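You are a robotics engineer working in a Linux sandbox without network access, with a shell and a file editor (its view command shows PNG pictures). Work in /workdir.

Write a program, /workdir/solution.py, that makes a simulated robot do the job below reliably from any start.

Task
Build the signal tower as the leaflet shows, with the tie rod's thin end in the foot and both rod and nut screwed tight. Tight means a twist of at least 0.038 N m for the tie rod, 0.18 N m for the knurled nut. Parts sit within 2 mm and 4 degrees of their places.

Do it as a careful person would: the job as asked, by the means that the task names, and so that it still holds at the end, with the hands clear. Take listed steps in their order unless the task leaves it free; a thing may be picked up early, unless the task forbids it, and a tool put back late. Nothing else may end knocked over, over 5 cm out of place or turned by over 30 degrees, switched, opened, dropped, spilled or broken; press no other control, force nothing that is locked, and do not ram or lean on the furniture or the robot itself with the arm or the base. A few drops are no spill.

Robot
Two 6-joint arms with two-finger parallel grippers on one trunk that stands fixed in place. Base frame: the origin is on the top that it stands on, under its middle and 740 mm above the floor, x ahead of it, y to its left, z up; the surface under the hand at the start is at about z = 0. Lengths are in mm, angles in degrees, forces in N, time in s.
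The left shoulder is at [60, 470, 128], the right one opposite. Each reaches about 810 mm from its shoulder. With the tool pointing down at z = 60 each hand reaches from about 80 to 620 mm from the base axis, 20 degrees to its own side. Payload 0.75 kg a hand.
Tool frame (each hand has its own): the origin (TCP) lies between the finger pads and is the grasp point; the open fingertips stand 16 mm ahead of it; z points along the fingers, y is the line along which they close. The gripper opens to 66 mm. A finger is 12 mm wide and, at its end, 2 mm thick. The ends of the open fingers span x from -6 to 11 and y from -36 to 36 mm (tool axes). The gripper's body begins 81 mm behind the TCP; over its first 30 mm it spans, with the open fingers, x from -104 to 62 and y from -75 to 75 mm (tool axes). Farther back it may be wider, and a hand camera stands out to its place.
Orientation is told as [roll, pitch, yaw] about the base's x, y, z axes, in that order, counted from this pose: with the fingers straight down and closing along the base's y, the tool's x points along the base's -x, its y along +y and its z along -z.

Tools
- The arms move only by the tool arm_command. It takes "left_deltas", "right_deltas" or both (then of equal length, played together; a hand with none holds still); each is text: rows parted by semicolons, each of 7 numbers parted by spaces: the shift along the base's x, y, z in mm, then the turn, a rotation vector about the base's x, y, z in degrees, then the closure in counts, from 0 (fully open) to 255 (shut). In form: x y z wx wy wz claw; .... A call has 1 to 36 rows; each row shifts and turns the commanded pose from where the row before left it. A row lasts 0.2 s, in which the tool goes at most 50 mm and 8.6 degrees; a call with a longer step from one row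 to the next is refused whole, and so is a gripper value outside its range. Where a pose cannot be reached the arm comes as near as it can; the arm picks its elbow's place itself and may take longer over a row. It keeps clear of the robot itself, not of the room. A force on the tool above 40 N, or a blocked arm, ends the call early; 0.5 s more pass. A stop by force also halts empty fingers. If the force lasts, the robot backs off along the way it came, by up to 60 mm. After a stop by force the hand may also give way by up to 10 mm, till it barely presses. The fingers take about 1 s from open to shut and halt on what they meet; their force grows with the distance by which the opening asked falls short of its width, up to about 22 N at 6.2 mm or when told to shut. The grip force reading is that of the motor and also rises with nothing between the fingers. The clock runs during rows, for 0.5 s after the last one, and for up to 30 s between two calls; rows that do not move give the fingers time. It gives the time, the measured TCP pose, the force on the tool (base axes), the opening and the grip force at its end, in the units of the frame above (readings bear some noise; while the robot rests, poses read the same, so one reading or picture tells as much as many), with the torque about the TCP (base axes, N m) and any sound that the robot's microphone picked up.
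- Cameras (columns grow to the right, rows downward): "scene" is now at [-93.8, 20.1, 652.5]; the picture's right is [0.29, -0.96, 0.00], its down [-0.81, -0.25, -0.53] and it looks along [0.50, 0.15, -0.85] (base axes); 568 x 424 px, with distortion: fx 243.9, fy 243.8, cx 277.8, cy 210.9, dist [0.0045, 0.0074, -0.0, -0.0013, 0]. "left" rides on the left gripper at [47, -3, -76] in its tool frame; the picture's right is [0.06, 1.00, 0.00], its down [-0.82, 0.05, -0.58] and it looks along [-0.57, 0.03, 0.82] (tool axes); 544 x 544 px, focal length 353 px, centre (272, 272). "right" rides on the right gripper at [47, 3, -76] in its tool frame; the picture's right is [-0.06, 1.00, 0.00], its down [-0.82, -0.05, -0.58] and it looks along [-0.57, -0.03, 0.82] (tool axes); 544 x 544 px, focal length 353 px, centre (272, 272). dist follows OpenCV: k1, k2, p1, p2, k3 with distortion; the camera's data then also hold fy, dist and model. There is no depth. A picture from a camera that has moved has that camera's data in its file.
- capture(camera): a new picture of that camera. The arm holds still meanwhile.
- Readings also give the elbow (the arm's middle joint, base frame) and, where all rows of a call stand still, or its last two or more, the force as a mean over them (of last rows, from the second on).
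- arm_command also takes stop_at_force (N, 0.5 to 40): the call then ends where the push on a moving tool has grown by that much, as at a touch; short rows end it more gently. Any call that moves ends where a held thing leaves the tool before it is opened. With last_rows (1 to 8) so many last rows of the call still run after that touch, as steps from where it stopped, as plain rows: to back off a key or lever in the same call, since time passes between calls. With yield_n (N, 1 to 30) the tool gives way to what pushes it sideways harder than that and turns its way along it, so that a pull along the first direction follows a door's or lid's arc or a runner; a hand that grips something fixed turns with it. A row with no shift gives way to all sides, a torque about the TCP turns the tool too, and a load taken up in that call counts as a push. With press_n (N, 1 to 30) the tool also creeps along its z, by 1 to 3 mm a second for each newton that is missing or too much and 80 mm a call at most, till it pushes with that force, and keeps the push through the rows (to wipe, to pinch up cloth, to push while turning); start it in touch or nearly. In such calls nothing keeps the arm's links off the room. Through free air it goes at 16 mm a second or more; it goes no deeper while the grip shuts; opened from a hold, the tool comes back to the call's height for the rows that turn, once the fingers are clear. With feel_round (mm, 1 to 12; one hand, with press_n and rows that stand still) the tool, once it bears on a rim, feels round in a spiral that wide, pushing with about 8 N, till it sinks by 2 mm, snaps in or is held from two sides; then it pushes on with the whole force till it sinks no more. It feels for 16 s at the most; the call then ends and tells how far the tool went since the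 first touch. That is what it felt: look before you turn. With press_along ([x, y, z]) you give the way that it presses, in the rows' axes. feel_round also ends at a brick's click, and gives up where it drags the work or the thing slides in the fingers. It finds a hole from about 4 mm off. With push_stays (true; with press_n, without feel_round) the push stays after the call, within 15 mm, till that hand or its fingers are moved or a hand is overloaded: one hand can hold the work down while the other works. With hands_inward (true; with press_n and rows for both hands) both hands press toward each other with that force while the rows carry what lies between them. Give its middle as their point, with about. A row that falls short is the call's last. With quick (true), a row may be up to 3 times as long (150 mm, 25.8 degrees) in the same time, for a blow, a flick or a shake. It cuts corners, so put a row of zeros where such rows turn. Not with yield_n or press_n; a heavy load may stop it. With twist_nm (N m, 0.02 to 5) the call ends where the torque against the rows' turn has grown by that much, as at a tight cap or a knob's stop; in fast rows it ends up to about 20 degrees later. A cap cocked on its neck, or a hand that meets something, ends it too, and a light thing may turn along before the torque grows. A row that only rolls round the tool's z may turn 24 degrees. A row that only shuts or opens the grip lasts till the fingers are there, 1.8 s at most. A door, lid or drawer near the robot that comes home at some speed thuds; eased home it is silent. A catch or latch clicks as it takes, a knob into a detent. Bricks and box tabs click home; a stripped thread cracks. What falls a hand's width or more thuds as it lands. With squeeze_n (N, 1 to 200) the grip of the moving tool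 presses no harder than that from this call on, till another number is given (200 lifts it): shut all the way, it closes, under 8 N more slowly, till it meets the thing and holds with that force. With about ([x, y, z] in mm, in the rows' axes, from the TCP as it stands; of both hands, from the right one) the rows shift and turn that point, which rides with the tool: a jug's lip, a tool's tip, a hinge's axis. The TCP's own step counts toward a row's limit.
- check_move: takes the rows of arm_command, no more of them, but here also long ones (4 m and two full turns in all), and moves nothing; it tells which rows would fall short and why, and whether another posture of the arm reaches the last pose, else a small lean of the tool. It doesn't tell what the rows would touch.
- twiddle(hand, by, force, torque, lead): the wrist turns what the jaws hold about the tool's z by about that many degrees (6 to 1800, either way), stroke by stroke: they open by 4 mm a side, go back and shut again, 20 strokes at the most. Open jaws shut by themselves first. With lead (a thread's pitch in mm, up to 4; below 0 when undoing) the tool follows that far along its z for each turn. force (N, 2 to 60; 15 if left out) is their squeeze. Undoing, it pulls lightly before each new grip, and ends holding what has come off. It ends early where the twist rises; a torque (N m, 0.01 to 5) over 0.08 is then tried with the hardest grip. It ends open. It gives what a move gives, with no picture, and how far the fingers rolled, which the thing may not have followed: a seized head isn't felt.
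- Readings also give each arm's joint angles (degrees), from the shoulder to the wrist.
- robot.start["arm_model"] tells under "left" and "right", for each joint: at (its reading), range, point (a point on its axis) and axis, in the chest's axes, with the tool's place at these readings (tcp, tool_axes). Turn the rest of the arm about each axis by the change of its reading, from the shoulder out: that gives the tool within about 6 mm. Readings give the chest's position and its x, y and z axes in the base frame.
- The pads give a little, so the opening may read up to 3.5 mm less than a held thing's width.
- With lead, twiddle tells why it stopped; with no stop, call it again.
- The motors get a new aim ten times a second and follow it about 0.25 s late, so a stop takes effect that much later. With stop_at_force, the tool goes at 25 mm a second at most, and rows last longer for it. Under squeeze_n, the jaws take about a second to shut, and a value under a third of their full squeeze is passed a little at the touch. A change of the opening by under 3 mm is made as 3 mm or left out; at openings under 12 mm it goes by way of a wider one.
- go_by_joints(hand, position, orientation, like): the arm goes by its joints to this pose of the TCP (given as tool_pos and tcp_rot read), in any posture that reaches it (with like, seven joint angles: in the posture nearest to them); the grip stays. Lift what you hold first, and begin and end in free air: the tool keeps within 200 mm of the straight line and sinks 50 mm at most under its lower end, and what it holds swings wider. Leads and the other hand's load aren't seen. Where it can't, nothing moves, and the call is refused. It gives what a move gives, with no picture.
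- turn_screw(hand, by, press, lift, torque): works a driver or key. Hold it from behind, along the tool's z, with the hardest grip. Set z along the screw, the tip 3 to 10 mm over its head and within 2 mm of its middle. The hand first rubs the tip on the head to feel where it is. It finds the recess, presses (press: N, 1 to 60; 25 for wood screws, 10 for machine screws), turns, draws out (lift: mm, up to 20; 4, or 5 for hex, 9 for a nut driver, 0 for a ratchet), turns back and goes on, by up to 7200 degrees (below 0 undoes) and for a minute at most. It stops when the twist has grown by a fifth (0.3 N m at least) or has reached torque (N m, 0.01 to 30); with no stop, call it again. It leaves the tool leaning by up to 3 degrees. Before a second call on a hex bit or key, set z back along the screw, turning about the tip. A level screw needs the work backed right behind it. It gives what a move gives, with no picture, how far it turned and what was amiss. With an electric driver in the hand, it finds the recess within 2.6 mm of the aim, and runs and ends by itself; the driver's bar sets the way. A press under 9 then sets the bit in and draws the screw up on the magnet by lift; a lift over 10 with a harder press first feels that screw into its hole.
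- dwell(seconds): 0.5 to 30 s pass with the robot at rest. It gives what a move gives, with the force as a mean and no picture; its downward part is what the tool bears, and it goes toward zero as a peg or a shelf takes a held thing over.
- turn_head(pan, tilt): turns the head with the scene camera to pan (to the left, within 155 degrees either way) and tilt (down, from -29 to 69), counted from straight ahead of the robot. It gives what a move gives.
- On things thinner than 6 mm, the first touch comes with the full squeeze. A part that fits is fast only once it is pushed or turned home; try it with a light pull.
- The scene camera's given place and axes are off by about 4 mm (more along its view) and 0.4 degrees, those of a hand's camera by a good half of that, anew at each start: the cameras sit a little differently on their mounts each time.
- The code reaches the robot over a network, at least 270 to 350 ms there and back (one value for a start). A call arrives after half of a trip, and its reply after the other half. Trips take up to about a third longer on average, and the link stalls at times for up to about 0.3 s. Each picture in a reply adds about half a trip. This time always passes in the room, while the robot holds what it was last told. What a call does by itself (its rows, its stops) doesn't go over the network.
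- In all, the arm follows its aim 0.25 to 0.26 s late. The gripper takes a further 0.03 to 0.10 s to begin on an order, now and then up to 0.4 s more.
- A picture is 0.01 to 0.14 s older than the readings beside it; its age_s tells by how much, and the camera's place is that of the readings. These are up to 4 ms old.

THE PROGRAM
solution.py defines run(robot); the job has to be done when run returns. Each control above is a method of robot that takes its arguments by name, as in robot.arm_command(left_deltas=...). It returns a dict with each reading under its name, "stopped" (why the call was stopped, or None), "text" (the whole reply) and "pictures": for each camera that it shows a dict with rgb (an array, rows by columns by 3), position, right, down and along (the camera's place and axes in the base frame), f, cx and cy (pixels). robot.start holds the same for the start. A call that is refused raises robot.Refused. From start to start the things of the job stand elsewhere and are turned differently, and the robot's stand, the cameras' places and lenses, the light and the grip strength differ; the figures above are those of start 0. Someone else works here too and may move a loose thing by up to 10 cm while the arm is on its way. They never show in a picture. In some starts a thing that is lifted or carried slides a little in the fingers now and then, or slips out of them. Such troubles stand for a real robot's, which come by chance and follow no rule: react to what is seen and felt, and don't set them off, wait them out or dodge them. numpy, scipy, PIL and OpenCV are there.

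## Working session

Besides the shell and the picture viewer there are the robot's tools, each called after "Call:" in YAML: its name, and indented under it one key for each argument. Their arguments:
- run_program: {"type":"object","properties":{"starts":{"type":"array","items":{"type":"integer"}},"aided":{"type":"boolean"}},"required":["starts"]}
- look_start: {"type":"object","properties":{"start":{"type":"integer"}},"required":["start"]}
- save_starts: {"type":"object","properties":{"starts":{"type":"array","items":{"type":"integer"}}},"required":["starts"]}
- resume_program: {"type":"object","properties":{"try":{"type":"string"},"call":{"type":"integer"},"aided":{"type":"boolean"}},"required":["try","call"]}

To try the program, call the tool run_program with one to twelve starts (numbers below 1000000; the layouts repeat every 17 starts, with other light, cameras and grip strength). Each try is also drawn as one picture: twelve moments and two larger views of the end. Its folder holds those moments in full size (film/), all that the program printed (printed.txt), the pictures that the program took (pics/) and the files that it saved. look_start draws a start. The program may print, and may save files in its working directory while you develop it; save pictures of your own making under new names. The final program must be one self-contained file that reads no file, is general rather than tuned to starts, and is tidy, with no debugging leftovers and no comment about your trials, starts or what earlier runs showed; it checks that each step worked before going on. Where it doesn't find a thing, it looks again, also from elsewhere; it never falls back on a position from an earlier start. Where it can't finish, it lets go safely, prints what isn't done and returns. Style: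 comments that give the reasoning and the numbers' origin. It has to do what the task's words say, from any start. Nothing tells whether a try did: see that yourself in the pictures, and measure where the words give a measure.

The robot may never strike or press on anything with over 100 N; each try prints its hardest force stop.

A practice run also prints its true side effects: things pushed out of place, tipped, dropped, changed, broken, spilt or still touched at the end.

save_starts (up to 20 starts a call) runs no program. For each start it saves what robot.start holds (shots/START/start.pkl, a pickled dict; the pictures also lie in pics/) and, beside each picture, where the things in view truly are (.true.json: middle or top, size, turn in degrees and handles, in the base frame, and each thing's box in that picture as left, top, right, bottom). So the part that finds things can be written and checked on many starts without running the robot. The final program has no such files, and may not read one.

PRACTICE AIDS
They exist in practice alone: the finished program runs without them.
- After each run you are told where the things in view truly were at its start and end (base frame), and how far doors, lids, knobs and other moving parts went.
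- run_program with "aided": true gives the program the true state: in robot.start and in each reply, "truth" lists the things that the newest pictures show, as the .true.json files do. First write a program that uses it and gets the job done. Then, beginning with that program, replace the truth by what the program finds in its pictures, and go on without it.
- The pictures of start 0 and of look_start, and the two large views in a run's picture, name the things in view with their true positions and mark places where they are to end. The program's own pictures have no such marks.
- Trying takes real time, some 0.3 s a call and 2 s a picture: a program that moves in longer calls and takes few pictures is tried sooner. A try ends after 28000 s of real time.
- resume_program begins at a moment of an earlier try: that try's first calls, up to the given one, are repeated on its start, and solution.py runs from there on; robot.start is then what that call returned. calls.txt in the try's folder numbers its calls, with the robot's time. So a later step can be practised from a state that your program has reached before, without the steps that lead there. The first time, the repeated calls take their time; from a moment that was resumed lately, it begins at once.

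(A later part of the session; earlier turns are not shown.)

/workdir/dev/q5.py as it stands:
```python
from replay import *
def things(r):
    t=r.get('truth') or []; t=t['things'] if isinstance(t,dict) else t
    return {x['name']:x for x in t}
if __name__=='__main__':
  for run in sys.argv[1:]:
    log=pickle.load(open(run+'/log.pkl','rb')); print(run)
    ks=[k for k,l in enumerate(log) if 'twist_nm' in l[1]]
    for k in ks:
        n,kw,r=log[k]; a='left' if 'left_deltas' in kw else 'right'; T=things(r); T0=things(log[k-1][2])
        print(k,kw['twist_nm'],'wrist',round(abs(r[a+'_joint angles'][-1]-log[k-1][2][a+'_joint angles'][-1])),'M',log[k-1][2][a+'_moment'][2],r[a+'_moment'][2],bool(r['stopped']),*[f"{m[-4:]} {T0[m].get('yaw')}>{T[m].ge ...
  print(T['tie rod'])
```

```bash
cd /workdir; python3 dev/audit.py 038; for s in 34 37 47 49; do echo == $s; grep "stroke\|tighten" runs/038_start$s/trace.txt | cut -c1-130 | tail -n +8; done
```

```text
038_start34 grip 21 {'rod': 2160, 'nut': 2225} moved [(265, 'blue', 54), (266, 'blue', 45), (596, 'foot', 6)] foot None [(' slip', '0.047', 45, 14), (' slip', '0.039', 9, 22), (' slip', '0.044', 24, 22), (' slip', '0.054', 6, 22)]
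038_start36 grip 34 {'rod': 2160, 'nut': 2194} moved [] foot None [(' slip', '0.035', 46, 14), ('', '0.029', 240, 8)]
038_start37 grip 34 {'rod': 2160, 'nut': 2250} moved [] foot -116.0 [(' slip', '0.045', 69, 14), (' slip', '0.051', 8, 22)]
038_start38 grip 33 {'rod': 2176, 'nut': 2274} moved [(456, 'foot', 10), (458, 'foot', 9), (470, 'foot', 7)] foot None [('', '0.049', 106, 9)]
038_start43 grip 21 {'rod': 2160, 'nut': 2216} moved [(578, 'foot', 11)] foot None [(' slip', '0.053', 36, 14), (' slip', '0.059', 33, 14), (' slip', '0.035', 35, 14), (' slip', '0.035', 43, 14)]
038_start44 grip 34 {'rod': 2160, 'nut': 2238} moved [(563, 'foot', 6), (721, 'foot', 7)] foot None [(' slip', '0.043', 57, 14), (' slip', '0.053', 9, 22), (' slip', '0.052', 13, 22), (' slip', '0.051', -21, 22), (' slip', '0.064', 7, 22), (' slip', '0.063', 1, 22)]
038_start47 grip 33 {'rod': 2160, 'nut': 2260} moved [(195, 'buzzer', 76), (505, 'foot', 6)] foot 130.0 [(' slip', '0.06', 70, 14), (' slip', '0.052', 12, 22), (' slip', '0.071', 2, 22)]
038_start49 grip 22 {'rod': 2159, 'nut': 2527} moved [(449, 'foot', 8), (451, 'foot', 9)] foot None [(' slip', '0.037', 67, 14)]
== 34
[163 310] stroke rod 2395 7.1 [-0.  -0.3  0.5] None
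[167 321] stroke rod 2694 7.1 [ 0.2 -0.2  1.3] None
[198 356] tighten slip rod 0.047 [ 33   3  53 -27  34  25  56  45  67  24  56  24  43  45]
[455 835] stroke nut 299 25.1 [-0.7  0.1  0.6] None
[459 846] stroke nut 599 25.1 [-0.5  0.3 -0.3] None
[463 857] stroke nut 899 25.1 [-1.1  0.7  1.7] None
[467 868] stroke nut 1199 25.1 [-1.2  0.7  0.6] None
[473 881] stroke nut 1498 25.1 [0.1 0.  0.7] None
[477 892] stroke nut 1797 25.1 [-0.2 -0.3  0.4] None
[481 903] stroke nut 2097 25.1 [ 0.5 -0.3  0.9] None
[485 914] stroke nut 2395 24.8 [ 1.3  0.4 -0. ] None
[489 924] stroke nut 2555 0.0 [-7.4 -0.4  4.6] stopped in row 10 (left hand):
[535 976] tighten slip nut 0.039 [ 247  242   31  106  168   89  -38    6  107 -131 -103 -112  -34    2   32   84  -19  -78   10  
[548 995] stroke nut 2561 24.8 [ 6.2  1.2 -1.7] stopped in row 4 (left hand): 
[594 1046] tighten slip nut 0.044 [156 118 -35 -27  25   5 -54  -4  57  -5  45  28 -12  -4  25   7   7  17  47  35  56   5]
[604 1062] stroke nut 2566 24.8 [5.6 0.6 1.1] stopped in row 4 (left hand): 
[650 1113] tighten slip nut 0.054 [ 58 106 -53 -74  16 -33  46  16  15  15  37 -16 -16  -4 -24  17   6 -24  -1   4  27  48]
    self.take_hold(arm, name, point, 2.5 if stroke else 0)
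== 37
[160 335] stroke rod 2393 6.8 [ 0.3 -0.6  0.3] None
[164 346] stroke rod 2692 6.8 [0.1 0.5 0.8] None
[193 381] tighten slip rod 0.045 [ 44 114  95  54  44  14  45  64  65  84  74  14  84 125]
[415 825] stroke nut 299 24.7 [-0.2  0.4 -0.2] None
[419 836] stroke nut 598 24.8 [-0.5  0.4  1.1] None
[423 847] stroke nut 898 24.8 [-0.1 -0.1  0.2] None
[427 858] stroke nut 1197 24.8 [-0.1  0.3 -0. ] None
[431 869] stroke nut 1496 24.8 [-0.5  0.7  0.3] None
[435 881] stroke nut 1795 24.8 [ 0.  -0.6  1.1] None
[439 892] stroke nut 2094 24.8 [-0.2 -0.   0.1] None
[443 903] stroke nut 2370 0.0 [-15.5   9.3   3.4] stopped in row 16 (right hand)
[489 960] tighten slip nut 0.051 [172  16  23  99 145  84 154  50 -44  18   1  71  -1  -5  30  12   4  -5   5   6 -21  36]
    self.take_hold(arm, name, point, 2.5 if stroke else 0)
== 47
[154 319] stroke rod 2395 6.9 [ 0.8 -0.5 -0.9] None
[158 330] stroke rod 2694 6.9 [ 0.2 -0.2 -0.3] None
[187 365] tighten slip rod 0.06 [ 78  79 100 140  63  81  41  82  77 119 110  79  12  43]
[429 836] stroke nut 299 24.9 [0.5 0.3 0.2] None
[433 848] stroke nut 598 24.9 [0.4 0.3 0.5] None
[437 859] stroke nut 897 24.9 [0.4 0.3 1.4] None
[441 870] stroke nut 1196 24.9 [1.  0.1 0.7] None
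[445 881] stroke nut 1495 24.9 [0.3 0.5 1.3] None
[449 892] stroke nut 1794 24.8 [0.8 0.4 0.2] None
[453 903] stroke nut 2093 24.6 [1.1 0.3 0.5] None
[457 915] stroke nut 2392 0.0 [6.9 0.5 4.1] stopped in row 16 (left hand):
[503 972] tighten slip nut 0.052 [123 295 284 -15  67 109 -57  58  50  42  25  12   3   1  15  16 -15  -7  12  27  39  16]
[516 994] stroke nut 2691 24.4 [1.  3.2 1.1] None
[553 1037] tighten slip nut 0.071 [ 58  86  11   5   4   2  16  37   9 -34  34 -23 -12  -1  -3  28 -32  38  -6   0 -27  25]
    self.take_hold(arm, name, point, 2.5 if stroke else 0)
== 49
[149 305] stroke rod 2392 7.0 [0.3 0.9 0.3] None
[153 313] stroke rod 2399 7.0 [1.1 0.4 1.1] stopped in row 4 (right hand):
[182 346] tighten slip rod 0.037 [ 73  72 103  23  23  33  64 102  72  54  62  52  34 102]
[415 784] stroke nut 299 24.8 [ 0.  -1.5 -0.5] None
[419 795] stroke nut 599 24.4 [ 0.2 -0.5 -1.9] None
[423 807] stroke nut 898 24.4 [ 0.5 -1.6 -0.2] None
[427 818] stroke nut 1197 24.4 [ 0.7 -1.3 -0. ] None
[431 829] stroke nut 1496 24.4 [ 0.8 -1.6 -0.9] None
[435 840] stroke nut 1796 24.4 [ 0.7 -1.1 -0.6] None
[439 851] stroke nut 2094 24.4 [ 1.  -1.3 -2. ] None
[445 866] stroke nut 2394 24.4 [ 1.  -0.7 -1.9] None
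[449 877] stroke nut 2693 0.0 [-5.3  4.9  1.7] stopped in row 16 (right hand)
    if self.turned[name] > 360 * (THREAD - 1 if stop else THREAD + 0.7) and self.tighten(arm, name, point):
  File "/workdir/dev/tower.py", line 1774, in tighten
```

```bash
cd /workdir; ls; wc -l src/*.py; cat src/70_job.py
```

```text
dev
pics
runs
shots
solution.py
src
start0
  119 src/10_base.py
  133 src/20_arm.py
  274 src/30_view.py
  138 src/35_kit.py
  172 src/37_find.py
  126 src/40_room.py
  255 src/50_robot.py
  220 src/60_survey.py
  441 src/70_job.py
 1878 total


# ---------------------------------------------------------------------------------- the job

HEADINGS = np.arange(0, 360, 5.0)
# Grasps as (height on the part, lean from its axis, how far the TCP stays back), the best first.
# The hand comes from the side so that the rod can rise through the part past the camera, and
# takes the low parts with its fingertips to keep them off the board.
GRASPS = {ROD: [(102, 62, 7), (102, 75, 10), (102, 90, 14.5)],
          TIER: [(22, 47, 0), (22, 42, 0), (22, 52, 0), (24, 32, 2), (24, 20, 4), (22, 62, 0)],
          COVER: [(12, 40, 10), (12, 30, 10), (12, 18, 10), (11, 55, 10)],
          NUT: [(12.5, 40, 10), (12.5, 30, 10), (12.5, 18, 10), (11, 55, 8)]}
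GRASPS[BUZZER] = GRASPS[TIER]
HOVER = 60.0                                    # from this high the camera measures a part before the grasp
# For each thread: the TCP's height above the foot's underside, the twist (N m) that tells that it has
# run down, the twist that the task calls tight, and how many slow steps lead well past that.
Screw = collections.namedtuple("Screw", "height seated tight steps")
SCREWS = {"rod": Screw(HOLE + 165, 0.03, 0.038, 14), "nut": Screw(SEATS["nut"] + 22.5, 0.06, 0.18, 22)}


def opening(shape):
    """A gap that leaves 8 mm or more on either side of a part."""
    return min(66, 2 * shape.radius + (22 if shape is ROD else 17))


def grasp_path(grasps):
    """The way down to each grasp, square to the line along which the fingers close."""
    y = grasps[:, :3, 1]
    return shift(unit(Z - y * y[:, 2:])[:, None] * np.array([[HOVER], [HOVER / 2], [0]])) @ grasps[:, None]


def squared(pose):
    """A held part's pose in the tool frame, spun about its own axis until its y lies along the tool's."""
    return pose @ turn(2, np.degrees(np.arctan2(-pose[1, 0], pose[1, 1])))


def fitting_way(name):
    """Where a part's underside goes on its way onto the tower, with x toward the hand's back; the
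    last point is for the empty hand. A part is first held beyond the rod, so that the camera sees both."""
    shape = SHAPES[name]
    top, end = (HOLE + 30, HOLE - 3) if shape is ROD else (ROD_TOP + 10, SEATS[name] + 5 * (shape is NUT))
    return np.array([(-(shape.radius + 18) * (shape is not ROD), 0, top), *np.linspace(Z * top, Z * end, 6), (55, 0, end + 3)])


def holding_at(arm, tower, heading, point):
    """The tool's pose with the held part's underside at a point of its way onto the tower."""
    return tower @ turn(2, heading) @ shift(point) @ inv(arm.load.pose)


class Job(Survey):

    # ---- taking a part

    def plan_grasp(self, name, part, to_fit):
        """The best arm and grasp path for a part, or None; to_fit asks for a grasp in which it can go on the tower."""
        shape, plans = part.shape, []
        any_grasps = [(shape.height / 2, lean, 12) for lean in range(-165, 181, 15)]
        for rank, (height, lean, back) in enumerate(GRASPS[shape] if to_fit else any_grasps):
            grasps = tool_pose(Z * height, HEADINGS, lean) @ shift(-Z * back)
            paths = grasp_path(part.pose @ grasps)
            # A part that is to be put down again is best taken with the hand leaning by 45 degrees.
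            handicap = 8 * rank if to_fit else np.abs(angle(axis_of(paths[:, 0]), -Z) - 45) / 1.5
            for arm in self.arms:
                worth = self.rate(arm, paths, opening(shape), (name,)) - handicap
                plans.append((worth.max(), arm, paths[worth.argmax()], inv(grasps[0])))
        for worth, arm, path, held in sorted(plans, key=lambda plan: -plan[0]):
            if worth > -np.inf and (not to_fit or self.plan_fitting(arm, name, held) is not None):
                return arm, path
        return None

    def fetch(self, name):
        """Take a part in a grasp in which it can go on the tower; returns the arm."""
        confirmed = False
        for _ in range(10):
            self.search(name)
            plan = self.plan_grasp(name, self.parts[name], True)
            to_fit, plan = plan is not None, plan or self.plan_grasp(name, self.parts[name], False)
            if plan is None:                                # its pose may have been misjudged
                self.forget(name)
                continue
            arm, path = plan
            off = untwist(inv(arm.tool()) @ path[0])
            if confirmed and norm(off[:3]) < 25 and norm(off[3:]) < 20:
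                self.take(arm, name, path)
                if to_fit:
                    return arm
                self.put_down(arm, name)
                confirmed = False
            else:
                self.park(self.other(arm))
                self.grip(arm, opening(SHAPES[name]))
                self.travel(arm, arm.joints(path[0]))
                confirmed = self.confirm(name, self.look(arm))
        raise Failed(f"the {name} could not be taken")

    def take(self, arm, name, path):
        """Go down a grasp path, shut the fingers on the part and lift it."""
        shape, pose = self.parts[name]
        try:
            self.straight(arm, path[1])
            if self.straight(arm, path[2], 8, stop_at_force=20):
                raise Failed(f"the hand met something on its way down to the {name}")
            error = self.settle(arm, np.zeros(3), origin(path[2]), 1.5, 1.0)
            gap = self.grip(arm, 0)
            trace("take", name, error, gap, arm.q)  # dev
            # The pads give by up to 3.5 mm.
            if not -4.5 < gap - 2 * shape.radius < 2:
                raise Failed(f"the fingers shut to {gap:.0f} mm at the {name}")
        except Failed:
            self.grip(arm, opening(shape))
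            self.straight(arm, path[0])
            raise
        finally:
            self.forget(name)
        # The pads have centred the part and set it square to them.
        held = inv(arm.tool()) @ pose
        arm.load = Part(shape, squared(along(origin(held) * [1, 0, 1], axis_of(held) * [1, 0, 1])))
        self.straight(arm, shift(Z * (HOVER + 10)) @ arm.tool())

    def resting_places(self, arm, shape):
        """Sets of poses for putting a part down: the rod in its rests, any other upright, or else on its side."""
        if shape is ROD:
            yield self.room.board @ shift(SLOT) @ turn(0, np.array([-90, 90])) @ shift(-Z * ROD.height / 2) @ turn(2, HEADINGS[::3])[:, None]
            return
        spots = GRID[::10, ::10].reshape(-1, 3)
        spots = spots[off_board(self.room.board, spots) < -45]
        # About 370 mm from its shoulder an arm can come from all sides.
        worth = np.minimum(self.room.distance(spots, ("floor",)), 110) - np.abs(norm(spots - origin(arm.nominal_base)) - 370) / 4
        for lean, spot in itertools.product((0, -90, 90), spots[np.argsort(-worth)[:12:2]]):
            middle = np.r_[spot[:2], BOARD_TOP + (shape.radius if lean else shape.height / 2)]
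            yield shift(middle) @ turn(2, HEADINGS[::3]) @ turn(1, lean) @ shift(-Z * shape.height / 2)

    def put_down(self, arm, name=None):
        """Put the held part where there is room; a named one so that it can then be taken to fit it."""
        shape, held = arm.load.shape, self.see_load(arm, self.look(arm))
        for poses in self.resting_places(arm, shape):
            poses = poses.reshape(-1, 4, 4)
            paths = grasp_path(poses @ inv(held))
            worth = self.rate(arm, paths, opening(shape))
            for k in np.argsort(-worth)[:4]:
                if worth[k] > -np.inf and (name is None or self.plan_grasp(name, Part(shape, poses[k]), True)):
                    self.travel(arm, arm.joints(paths[k, 0]))
                    self.straight(arm, shift(Z * 8) @ paths[k, 2])
                    self.straight(arm, shift(-Z) @ paths[k, 2], 3)
                    arm.load = None
                    self.grip(arm, opening(shape))
                    self.straight(arm, paths[k, 0])
                    if name:
                        self.note(name, poses[k])
                    return
        raise Failed("there is no place to put the part down")

    def see_load(self, arm, view):
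        """Measure how the held part sits in the fingers, where it may have slid; returns its pose in the tool frame."""
        shape, held = arm.load
        tool, whole = arm.tool(view.q), view.copy()
        whole.free[:] = 1                                   # the part is in front of the fingers
        pose, score = fit_shape(shape, tool @ held, [whole], [2, 1, 2, 3])
        if score < 0.6:
            # It can only slide between the pads and swing about the line through them.
            swung = tool @ turn(1, np.arange(-30, 31, 5.0)) @ held
            pose, score = max((pose, score), *locate(shape, swung, whole, 12, [2, 1, 2, 3]), key=lambda fit: fit[1])
        trace("held", round(score, 2), untwist(inv(held) @ inv(tool) @ pose))  # dev
        if score > 0.35:
            arm.load = Part(shape, squared(inv(tool) @ pose))
        return arm.load.pose

    # ---- fitting it

    def plan_fitting(self, arm, name, held):
        """The best heading from which the arm can fit a part held like this, or None."""
        paths = self.tower @ turn(2, HEADINGS)[:, None] @ shift(fitting_way(name)) @ inv(held)
        worth = self.rate(arm, paths, opening(SHAPES[name]), (name,))
        return HEADINGS[worth.argmax()] if worth.max() > -np.inf else None

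    def face_tower(self, arm, height, heading=None):
        """Bring a hand's camera to see the tower at a height, if need be square to a heading."""
        point = origin(self.tower) + Z * height
        qs = self.viewpoints(arm, np.tile(point, (3000, 1)), 160, 220, 58)
        if not len(qs):
            raise Failed(f"the {arm.name} camera cannot get to see the tower")
        rays = unit(origin(arm.camera(qs, arm.errors)) - point)
        aslant = norm(rays[:, :2]) if heading is None else np.abs(rays @ turn(2, heading)[:3, 1])
        self.grip(arm, 66)
        self.travel(arm, qs[np.argmax(aslant - norm((qs - arm.q) * JOINT_SWEEP) / 1000)])

    def see_rod_tip(self, arm):
        """Measure the held rod with both cameras, each against the foot; returns the way from its tip to the hole."""
        views = [self.look(self.other(arm)), self.look(arm)]
        tool, held = arm.tool(views[1].q), arm.load.pose
        for view in views:
            around = view.copy()
            around.hide(ROD.hull(tool @ held, 1))
            # The fingers hide too much of the foot from the holding hand's camera to search for it there.
            foot = self.see_tower(around) if view is views[0] else fit_shape(FOOT, self.tower, [around], [2, 2, 0.5, 0.02])[0]
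            view.pose = shift(apply(self.tower, Z[None] * HOLE)[0] - apply(foot, Z[None] * HOLE)[0]) @ view.pose
        keep(self, views, "tip")  # dev
        pose, score = fit_shape(ROD, tool @ held, views, [2, 2, 2, 2], (8, 5, 3, 2))
        if score < 0.7:                                     # it has swung between the pads
            swung = locate(ROD, tool @ turn(1, np.arange(-30, 31, 2.0)) @ held, views[0], 12, [2, 2, 2, 2])
            pose, score = max((pose, score), *(fit_shape(ROD, guess, views, [2, 2, 2, 2]) for guess, _ in swung), key=lambda fit: fit[1])
        # A slide along its length shows only at the tip, so it has to be tried out.
        slid = max((fit_shape(ROD, pose @ shift(Z * up), views, [1, 1, 2, 0.5], (3, 2, 2)) for up in np.arange(-18, 10, 3.0)), key=lambda fit: fit[1])
        trace("  rod", round(score, 2), round(slid[1], 2), untwist(inv(tool @ held) @ pose), (origin(slid[0]) - origin(pose))[2].round(1), "tip", origin(pose) - origin(self.tower) - Z * HOLE)  # dev
        if slid[1] > score + 0.03:
            pose, score = slid
        if score < 0.45:
            raise Failed("the rod could not be made out in the fingers")
        arm.load = Part(ROD, squared(inv(tool) @ pose))
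        return origin(self.tower) + Z * HOLE - origin(pose)

    def insert_rod(self, arm, heading):
        """Stand the rod's thin end in the foot's hole."""
        self.face_tower(self.other(arm), HOLE + 15, heading)
        self.see_rod_tip(arm)
        for _ in range(4):
            self.straight(arm, holding_at(arm, self.tower, heading, Z * (HOLE + 10)), 8)
            for _ in range(3):
                self.settle(arm, origin(arm.load.pose), origin(self.tower) + Z * (HOLE + 4), 0.5)
                if norm(self.see_rod_tip(arm)[:2]) < 1:
                    break
            # The tip sinks 2.6 mm before its thread meets the foot's; the rest is the soft arm's push.
            self.straight(arm, shift(-Z * 11) @ arm.tool(), 3)
            way = self.see_rod_tip(arm)
            if norm(way[:2]) < 1.3 and way[2] > 1:
                return
        raise Failed("the rod's tip did not find the hole")

    def thread(self, arm, name, heading):
        """Lower a part over the rod onto the one below, or the nut onto the rod's thread."""
        shape, view = SHAPES[name], self.look(arm)
        keep(self, [view], name + "_over")  # dev
        view.hide(shape.hull(arm.tool(view.q) @ self.see_load(arm, view), 1))
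        tower = self.see_tower(view)
        # The bore forgives little over 1 mm, and the tower's base does not place the rod's top that well.
        top = find_rod_top(view, tower @ shift(Z * ROD_TOP))
        trace("rod top", top - apply(tower, Z[None] * ROD_TOP)[0])  # dev
        tower = along(origin(tower), top - origin(tower))

        def lower_to(height, pace, **options):
            """Returns by how much the part stays above that height."""
            stop = self.straight(arm, holding_at(arm, tower, heading, Z * height), pace, **options)
            lag = origin(inv(tower) @ arm.tool() @ arm.load.pose) - Z * height
            trace("lower", round(height), lag, self.reply[arm.name + "_wrist_force"], stop)  # dev
            return lag[2]

        lower_to(ROD_TOP + 10, 15)
        lower_to(ROD_TOP + 3, 5)
        self.settle(arm, origin(arm.load.pose), top + Z * 3, 0.6 if shape is NUT else 1.0)
        # The nut goes 6.6 mm down before its thread meets the rod's; the others catch 3 mm down or not at all.
        entered = lower_to(ROD_TOP - 7, 2) < 3.5 if shape is NUT else lower_to(ROD_TOP - 10, 3) < 5.5
        if entered and shape is not NUT:
            entered = lower_to(SEATS[name] + 8, 10, stop_at_force=20) < 6 and lower_to(SEATS[name] - 3, 4) < 7
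        if not entered:
            raise Failed(f"the {name} did not go down the rod")

    def check_seat(self, arm, name):
        """Make sure that the part just let go is on the tower, if need be from elsewhere."""
        for attempt in range(3):
            if attempt:
                self.face_tower(arm, SEATS[name])
            view = self.look(arm)
            keep(self, [view], name + "_after")  # dev
            with contextlib.suppress(Failed):
                self.see_tower(view)
                if self.is_seated(name, view):
                    return
        self.built.remove(name)
        raise Failed(f"the {name} is not on its seat")

    def mount(self, name):
        """Take a part, unless a hand holds it already, and put it on the tower."""
        arm = next((arm for arm in self.arms if arm.load), None) or self.fetch(name)
        heading, way = self.plan_fitting(arm, name, arm.load.pose), fitting_way(name)
        if heading is None:
            self.put_down(arm, name)
            raise Failed(f"the {name} has slid too far in the fingers")
        if name != "rod":
            self.park(self.other(arm))
        self.travel(arm, arm.joints(holding_at(arm, self.tower, heading, way[0])))
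        try:
            if name == "rod":
                self.insert_rod(arm, heading)
            else:
                self.thread(arm, name, heading)
        except Slipped:
            print(f"The {name} slipped over its place; it may have come down there.")
        except Failed:
            # Lift it clear, straight up, so that the next attempt starts in free air.
            sunk = origin(self.tower)[2] + way[0, 2] - origin(arm.tool() @ arm.load.pose)[2]
            self.straight(arm, shift(Z * sunk) @ arm.tool(), 10)
            raise
        arm.load = None
        self.add(name)
        self.grip(arm, opening(SHAPES[name]))
        self.straight(arm, shift(turn(2, heading)[:3, 0] * 55 + Z * 3) @ arm.tool())
        if name != "rod":                                   # the fingers check the rod when they screw it in
            self.check_seat(arm, name)

    # ---- screwing

    def roll(self, arm, angles, gap=None, **options):
        """Turn the wrist's last joint through the angles, all other joints at rest; then set the gap."""
        poses = arm.command @ turn(2, np.array(angles, float) - arm.read_joints(arm.command)[5])
        return self.send(arm, poses, None if gap is None else claw_for(gap), **options)

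    def roll_back(self, arm, name, start):
        """Let go of the rod or the nut and roll the wrist back to an angle."""
        self.roll(arm, [arm.q[5]], 2 * SHAPES[name].radius + 11)
        self.roll(arm, np.linspace(arm.q[5], start, int(abs(arm.q[5] - start) / 22) + 2)[1:])

    def take_hold(self, arm, name, point, tolerance=2.5):
        """Shut the fingers on the rod or the nut, with the TCP at the point."""
        if norm(origin(arm.tool()) - point) > tolerance:
            self.settle(arm, np.zeros(3), point, 0.7)
            # Turning shakes the joints loose, so no lead may be left in their command.
            self.command_joints(arm, arm.q)
        self.roll(arm, [arm.q[5]], 0)
        if not -4.5 < arm.gap - 2 * SHAPES[name].radius < 2:
            if arm.gap < SHAPES[name].radius:               # it is not there
                self.built.remove(name)
            raise Failed(f"the fingers shut to {arm.gap:.0f} mm at the {name}")

    def twists(self, arm, steps):
        """Turn clockwise in steps of 5 degrees and give the wrist's torque after each, good to about 0.03 N m."""
        for aim in arm.q[5] + 5 * np.arange(1, steps + 1):
            self.roll(arm, [aim])
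            yield -np.dot(self.reply[arm.name + "_moment"], axis_of(chain(arm.q)[2]))

    def tighten(self, arm, name, point):
        """Turn on slowly until the twist is safely over what counts as tight; returns whether it is tight.

        A stop on torque will not do for this: the wrist swings back after it and undoes a little.
        """
        self.roll_back(arm, name, -90)
        friction = np.mean(list(self.twists(arm, 12))[1:])  # the wrist's own, felt with open fingers
        self.take_hold(arm, name, point)
        felt = []
        for torque in self.twists(arm, SCREWS[name].steps):
            felt.append(torque - friction)
            if len(felt) >= 6 and np.mean(felt[-4:]) > SCREWS[name].tight + 0.06:
                trace("tighten", name, round(friction, 3), np.round(np.array(felt) * 1000).astype(int))  # dev
                return True
        trace("tighten slip", name, round(friction, 3), np.round(np.array(felt) * 1000).astype(int))  # dev
        # The fingers slip before that, as they do on the thin rod; more readings make up for the smaller margin.
        return np.mean(felt[-8:]) > SCREWS[name].tight

    def run_down(self, arm, name, point):
        """Turn by strokes of 300 degrees until the twist rises, then tighten."""
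        for stroke in range(12):
            self.roll_back(arm, name, -150)
            self.take_hold(arm, name, point, 2.5 if stroke else 0)
            stop = self.roll(arm, np.cumsum([-150, 6, 6, 12] + [23] * 12), twist_nm=SCREWS[name].seated)
            self.turned[name] += arm.q[5] + 150
            trace("stroke", name, round(self.turned[name]), arm.gap, origin(arm.tool()) - point, stop and stop[:30])  # dev
            # A stop long before the thread's end is only a rub; past its end, slipping fingers need not stop.
            if self.turned[name] > 360 * (THREAD - 1 if stop else THREAD + 0.7) and self.tighten(arm, name, point):
                return
        raise Failed(f"the {name} did not get tight")

    def screw(self, name):
        """Turn the rod or the nut from straight above until it is tight."""
        arm = min(self.arms, key=lambda arm: norm(origin(arm.nominal_base) - origin(self.tower)))
        shoulder = origin(arm.nominal_base) - origin(self.tower)
        heading = np.degrees(np.arctan2(shoulder[1], shoulder[0])) + 180

        def above(tower, up=0.0, out=0.0):
            return tower @ tool_pose(Z * (SCREWS[name].height + up), heading, 0) @ shift(X * out)

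        # So high up the arm is almost stretched; it comes in sideways from its shoulder's side.
        self.park(self.other(arm))
        self.grip(arm, 40)
        self.travel(arm, arm.joints(above(self.tower, 12, 50)))
        view = self.look(arm)
        keep(self, [view], name + "_screw")  # dev
        tower = self.see_tower(view)
        try:
            self.straight(arm, above(tower, 8), 10)
            self.straight(arm, above(tower), 5)
            self.command_joints(arm, arm.q)
            self.run_down(arm, name, origin(above(tower)))
        finally:
            self.roll(arm, [arm.q[5]], 40)
            self.roll(arm, np.linspace(arm.q[5], arm.joints(above(tower))[5], 10))
            self.straight(arm, above(tower, 8), 5)
            self.straight(arm, above(tower, 12, 55))

    # ---- the whole

    def fit(self, name):
        """One step of the leaflet, from wherever an earlier attempt has left it."""
        if self.tower_is_lost:
            self.find_tower()
        if name not in self.built:
            self.mount(name)
        if name in SCREWS:
            self.screw(name)
        self.done.append(name)
        mark(self, name)  # dev

    def persist(self, step, *arguments):
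        """Do a step, trying again from the state that a failure leaves."""
        for attempts_left in reversed(range(8)):
            try:
                return step(*arguments)
            except (Failed, self.robot.Refused) as why:
                if not attempts_left:
                    raise
                print(f"Trying again: {why}.")
                trace(traceback.format_exc(-3))  # dev
                for arm in self.arms:
                    arm.command_known = False
                if not any(arm.load for arm in self.arms):  # a missed or dropped part may have moved others
                    self.forget_all()

    def build(self):
        for name in SHAPES:
            if name not in self.done:
                self.persist(self.fit, name)

    def withdraw(self):
        """Put down what is still held and fold both arms away."""
        for arm in sorted(self.arms, key=lambda arm: arm.load is not None):
            try:
                if arm.load:
                    self.persist(self.put_down, arm)
                self.persist(self.park, arm)
            except (Failed, self.robot.Refused) as why:
                print(f"The {arm.name} arm stays where it is: {why}.")


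def run(robot):
    job = Job(robot)
    try:
        job.persist(job.prepare)
        job.build()
    except (Failed, robot.Refused) as why:
        print(f"Giving up: {why}.")
    job.withdraw()
    left = [name for name in SHAPES if name not in job.done]
    print("Not fitted: " + ", ".join(left) + "." if left else "The tower is built; rod and nut are tight.")
```

```bash
cd /workdir; cat src/10_base.py src/20_arm.py
```

```text
"""Build the signal tower: tie rod, buzzer, five lamp tiers, cover and knurled nut.

The arms read several degrees off and the fits are a fraction of a millimetre, so the program
first calibrates each arm against the kit's board with its hand camera, then finds every part by
fitting its known outline to the pictures, and looks again before each grasp and each fit.

Lengths are in mm, angles in degrees. Poses are 4 x 4 matrices in the base frame.
"""
import collections
import contextlib
import copy
import functools
import itertools

import cv2
import numpy as np
from scipy.spatial.distance import cdist
from scipy.spatial.transform import Rotation
from hooks import trace, keep, mark  # dev
import traceback  # dev

X, Y, Z = np.eye(3)


class Failed(Exception):
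    """A step did not work; the text tells which."""


class Slipped(Failed):
    """A part has left the fingers."""


# ---------------------------------------------------------------------------------- geometry

def norm(v):
    return np.linalg.norm(v, axis=-1)


def unit(v):
    return v / np.maximum(norm(v), 1e-12)[..., None]


def wrap(degrees):
    return (degrees + 180) % 360 - 180


def angle(a, b):
    return np.degrees(np.arccos(np.clip((unit(a) * unit(b)).sum(-1), -1, 1)))


def turn(axis, degrees):
    """Poses that turn about the x, y or z axis (0, 1, 2); degrees may be an array."""
    a = np.radians(degrees)
    i, j = (axis + 1) % 3, (axis + 2) % 3
    T = np.tile(np.eye(4), np.shape(a) + (1, 1))
    T[..., i, i] = T[..., j, j] = np.cos(a)
    T[..., j, i] = np.sin(a)
    T[..., i, j] = -np.sin(a)
    return T


def shift(p):
    T = np.tile(np.eye(4), np.shape(p)[:-1] + (1, 1))
    T[..., :3, 3] = p
    return T


def twist(v):
    """Poses from six numbers each: a shift and a rotation vector."""
    v = np.asarray(v, float)
    T = shift(v[..., :3])
    T[..., :3, :3] = Rotation.from_rotvec(v[..., 3:], degrees=True).as_matrix()
    return T


def untwist(T):
    return np.concatenate([T[..., :3, 3], Rotation.from_matrix(T[..., :3, :3]).as_rotvec(degrees=True)], -1)


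def apply(T, points):
    return points @ np.swapaxes(T[..., :3, :3], -1, -2) + T[..., None, :3, 3]


def origin(T):
    return T[..., :3, 3]


def axis_of(T):
    return T[..., :3, 2]


def along(point, direction):
    """A pose at the point with its z along the direction, turned no more than that takes."""
    w = np.cross(Z, direction)
    w = unit(w) if norm(w) > 1e-9 else X
    return twist(np.r_[point, w * angle(Z, direction)])


def between(A, B, steps):
    """The poses on the straight way from A to B, both included."""
    return A @ twist(np.linspace(0, 1, steps + 1)[:, None] * untwist(inv(A) @ B))


def circle(count):
    a = np.arange(count) * 2 * np.pi / count
    return np.c_[np.cos(a), np.sin(a), 0 * a]


def cylinder_hull(pose, radius, low, high):
    return apply(pose, np.r_[circle(24) * radius + low * Z, circle(24) * radius + high * Z])


def jacobian(function, x):
    """The function's value at x and its derivatives, by finite differences."""
    value = function(x)
    return value, np.stack([(function(x + d * 1e-3) - value) / 1e-3 for d in np.eye(len(x))], -1)


inv = np.linalg.inv


# ---------------------------------------------------------------------------------- the arms

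# Links and joint ranges are those of robot.start["arm_model"].
SHOULDER = np.array([60.0, 470.0, 128.0])
UPPER_ARM = np.array([59.55, 0.0, 300.0])
FOREARM, HAND = 300.0, 199.7
JOINT_MIN = np.array([-175, -104, 2, -175, -105, -175])
JOINT_MAX = np.array([175, 70, 178, 175, 126, 175])
POINTING_DOWN = turn(1, 180)                    # the pose from which orientations are counted

# What is unknown about an arm, with its expected size: six joint offsets, the shift and lean of
# its base (which also take up the scene camera's error) and the seat of its camera.
ARM_SPREAD = np.array([1.5, 1.5, 1.5, 3, 3, 3, 9, 9, 3, .3, .3, 2, 2, 2, .25, .25, .25])
PICTURE_SPREAD = np.array([.35, .35, .35, .06, .06, .06])     # what that model leaves unexplained


def chain(q):
    """Elbow, wrist and tool poses for joint angles q, seen from the shoulder."""
    elbow = turn(2, q[..., 0]) @ turn(1, q[..., 1]) @ shift(UPPER_ARM) @ turn(1, q[..., 2])
    wrist = elbow @ shift(Z * FOREARM) @ turn(2, q[..., 3]) @ turn(1, q[..., 4])
    return elbow, wrist, wrist @ turn(2, q[..., 5]) @ shift(Z * HAND)


def solve_chain(T):
    """Joint angles for tool poses seen from the shoulder; NaN out of reach.

    Elbow up and wrist bent one way only: between two such postures the joints can move straight
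    without passing the wrist's singularity.
    """
    w = origin(T) - axis_of(T) * HAND
    out, upper = np.hypot(w[..., 0], w[..., 1]), norm(UPPER_ARM)
    c = (norm(w) ** 2 - upper ** 2 - FOREARM ** 2) / (2 * upper * FOREARM)
    bend = np.arccos(np.where(np.abs(c) <= 1, c, np.nan))
    crank = np.arctan2(UPPER_ARM[0], UPPER_ARM[2])
    lean = np.arctan2(out, w[..., 2]) - np.arctan2(FOREARM * np.sin(bend), upper + FOREARM * c)
    q1, q2, q3 = np.degrees([np.arctan2(w[..., 1], w[..., 0]), lean - crank, bend + crank])
    W = turn(1, -q2 - q3) @ turn(2, -q1) @ T
    q4, q5, q6 = np.degrees([np.arctan2(W[..., 1, 2], W[..., 0, 2]), np.arccos(np.clip(W[..., 2, 2], -1, 1)),
                             np.arctan2(W[..., 2, 1], -W[..., 2, 0])])
    return np.stack([q1, q2, q3, q4, q5, q6], -1)


def sag_and_friction(q):
    """How far the joints rest from their command, and the half width of their dead band.

    Both grow with gravity's torque (N m, from the link masses of this kind of arm); the factors
    are fitted to the difference between commanded and read angles.
    """
    elbow, wrist, tool = chain(q)
    masses = [(0.8, origin(elbow) * 0.65), (0.73, origin(elbow) + axis_of(elbow) * 186),
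              (0.71, origin(wrist) + axis_of(wrist) * 92)]

    def torque(pivot, about, carried):
        return sum(9.81e-3 * m * (np.cross(p - pivot, -Z) * about).sum(-1) for m, p in carried)

    shoulder_t = torque(0, elbow[..., :3, 1], masses)
    elbow_t = torque(origin(elbow), elbow[..., :3, 1], masses[1:])
    roll_t = torque(origin(wrist), axis_of(elbow), masses[2:])
    one = np.ones_like(roll_t)
    sag = np.stack([0 * one, 0.18 * shoulder_t, 0.17 * elbow_t, 1.2 * roll_t, 0 * one, 0 * one], -1)
    band = np.stack([0.32 * one, 0.14 + 0.08 * np.abs(shoulder_t), 0.11 * elbow_t, 0.12 * one, 0.05 * one, 0.2 * one], -1)
    return sag, band


class Arm:
    """One arm: where its readings put the tool, and where the tool truly is."""

    def __init__(self, name):
        self.name = name
        self.side = 1 if name == "left" else -1
        self.nominal_base = shift(SHOULDER * [1, self.side, 1])
        # The hand camera's seat (columns: right, down, along) as its pictures' data give it.
        right, ahead = unit(np.array([[0.06 * self.side, 0.9982, 0], [-0.5738, 0.0345 * self.side, 0.8183]]))
        self.nominal_seat = shift([47.0, -2.85 * self.side, -75.7])
        self.nominal_seat[:3, :3] = np.c_[right, unit(np.cross(ahead, right)), unit(ahead - right * (ahead @ right))]
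        self.errors = np.zeros(len(ARM_SPREAD))
        self.covariance = np.diag(ARM_SPREAD ** 2)
        self.sightings = []
        self.q = self.command = self.gap = None
        self.command_known = False
        self.claw = 0
        self.load = None                        # the part it holds, posed in the tool frame

    def base(self, errors):
        return self.nominal_base @ twist(np.r_[errors[6:11], 0])

    def links(self, q):
        return [self.base(self.errors) @ T for T in chain(q + self.errors[:6])]

    def tool(self, q=None):
        return self.links(self.q if q is None else q)[2]

    def seat(self, errors=None):
        return self.nominal_seat @ twist((self.errors if errors is None else errors)[11:])

    def camera(self, q, errors):
        return self.base(errors) @ chain(q + errors[:6])[2] @ self.seat(errors)

    def joints(self, T):
        """The readings at which the tool truly stands at T."""
        return wrap(solve_chain(inv(self.base(self.errors)) @ T) - self.errors[:6])

    def read_joints(self, T):
        """The joint angles behind a pose as the robot reports it."""
        return solve_chain(inv(self.nominal_base) @ T)

    def resting(self, q):
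        """The command under which the arm rests at q, with each joint in the middle of its dead band."""
        return self.nominal_base @ chain(q - sag_and_friction(q)[0])[2]

    def expect_camera(self, q):
        """The camera's pose at q and that pose's covariance, in the camera's axes."""
        T = self.camera(q, self.errors)
        _, J = jacobian(lambda e: untwist(inv(T) @ self.camera(q, e)), self.errors)
        return T, J @ self.covariance @ J.T + np.diag(PICTURE_SPREAD ** 2)

    def learn(self, q, seen, information):
        """Add a picture whose camera pose was measured, and refit the errors to all of them."""
        information = np.linalg.solve(np.eye(6) + information * PICTURE_SPREAD ** 2, information)
        values, vectors = np.linalg.eigh((information + information.T) / 2)
        self.sightings.append((q, inv(seen), (vectors * np.sqrt(np.maximum(values, 0))).T))
        qs, back, roots = map(np.array, zip(*self.sightings))
        for _ in range(4):
            r, J = jacobian(lambda e: (roots @ untwist(back @ self.camera(qs, e))[..., None])[..., 0], self.errors)
            H, g = np.diag(ARM_SPREAD ** -2), self.errors / ARM_SPREAD ** 2
            # A picture that disagrees with the rest by more than chance (6 degrees of freedom) counts less.
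            left = r - J @ np.linalg.solve(H + np.einsum("nij,nik->jk", J, J), g + np.einsum("nij,ni->j", J, r))
            weight = 1 / (1 + (left ** 2).sum(1) / 12)
            H = H + np.einsum("n,nij,nik->jk", weight, J, J)
            self.errors = self.errors - np.linalg.solve(H, g + np.einsum("n,nij,ni->j", weight, J, r))
        self.covariance = inv(H)
```

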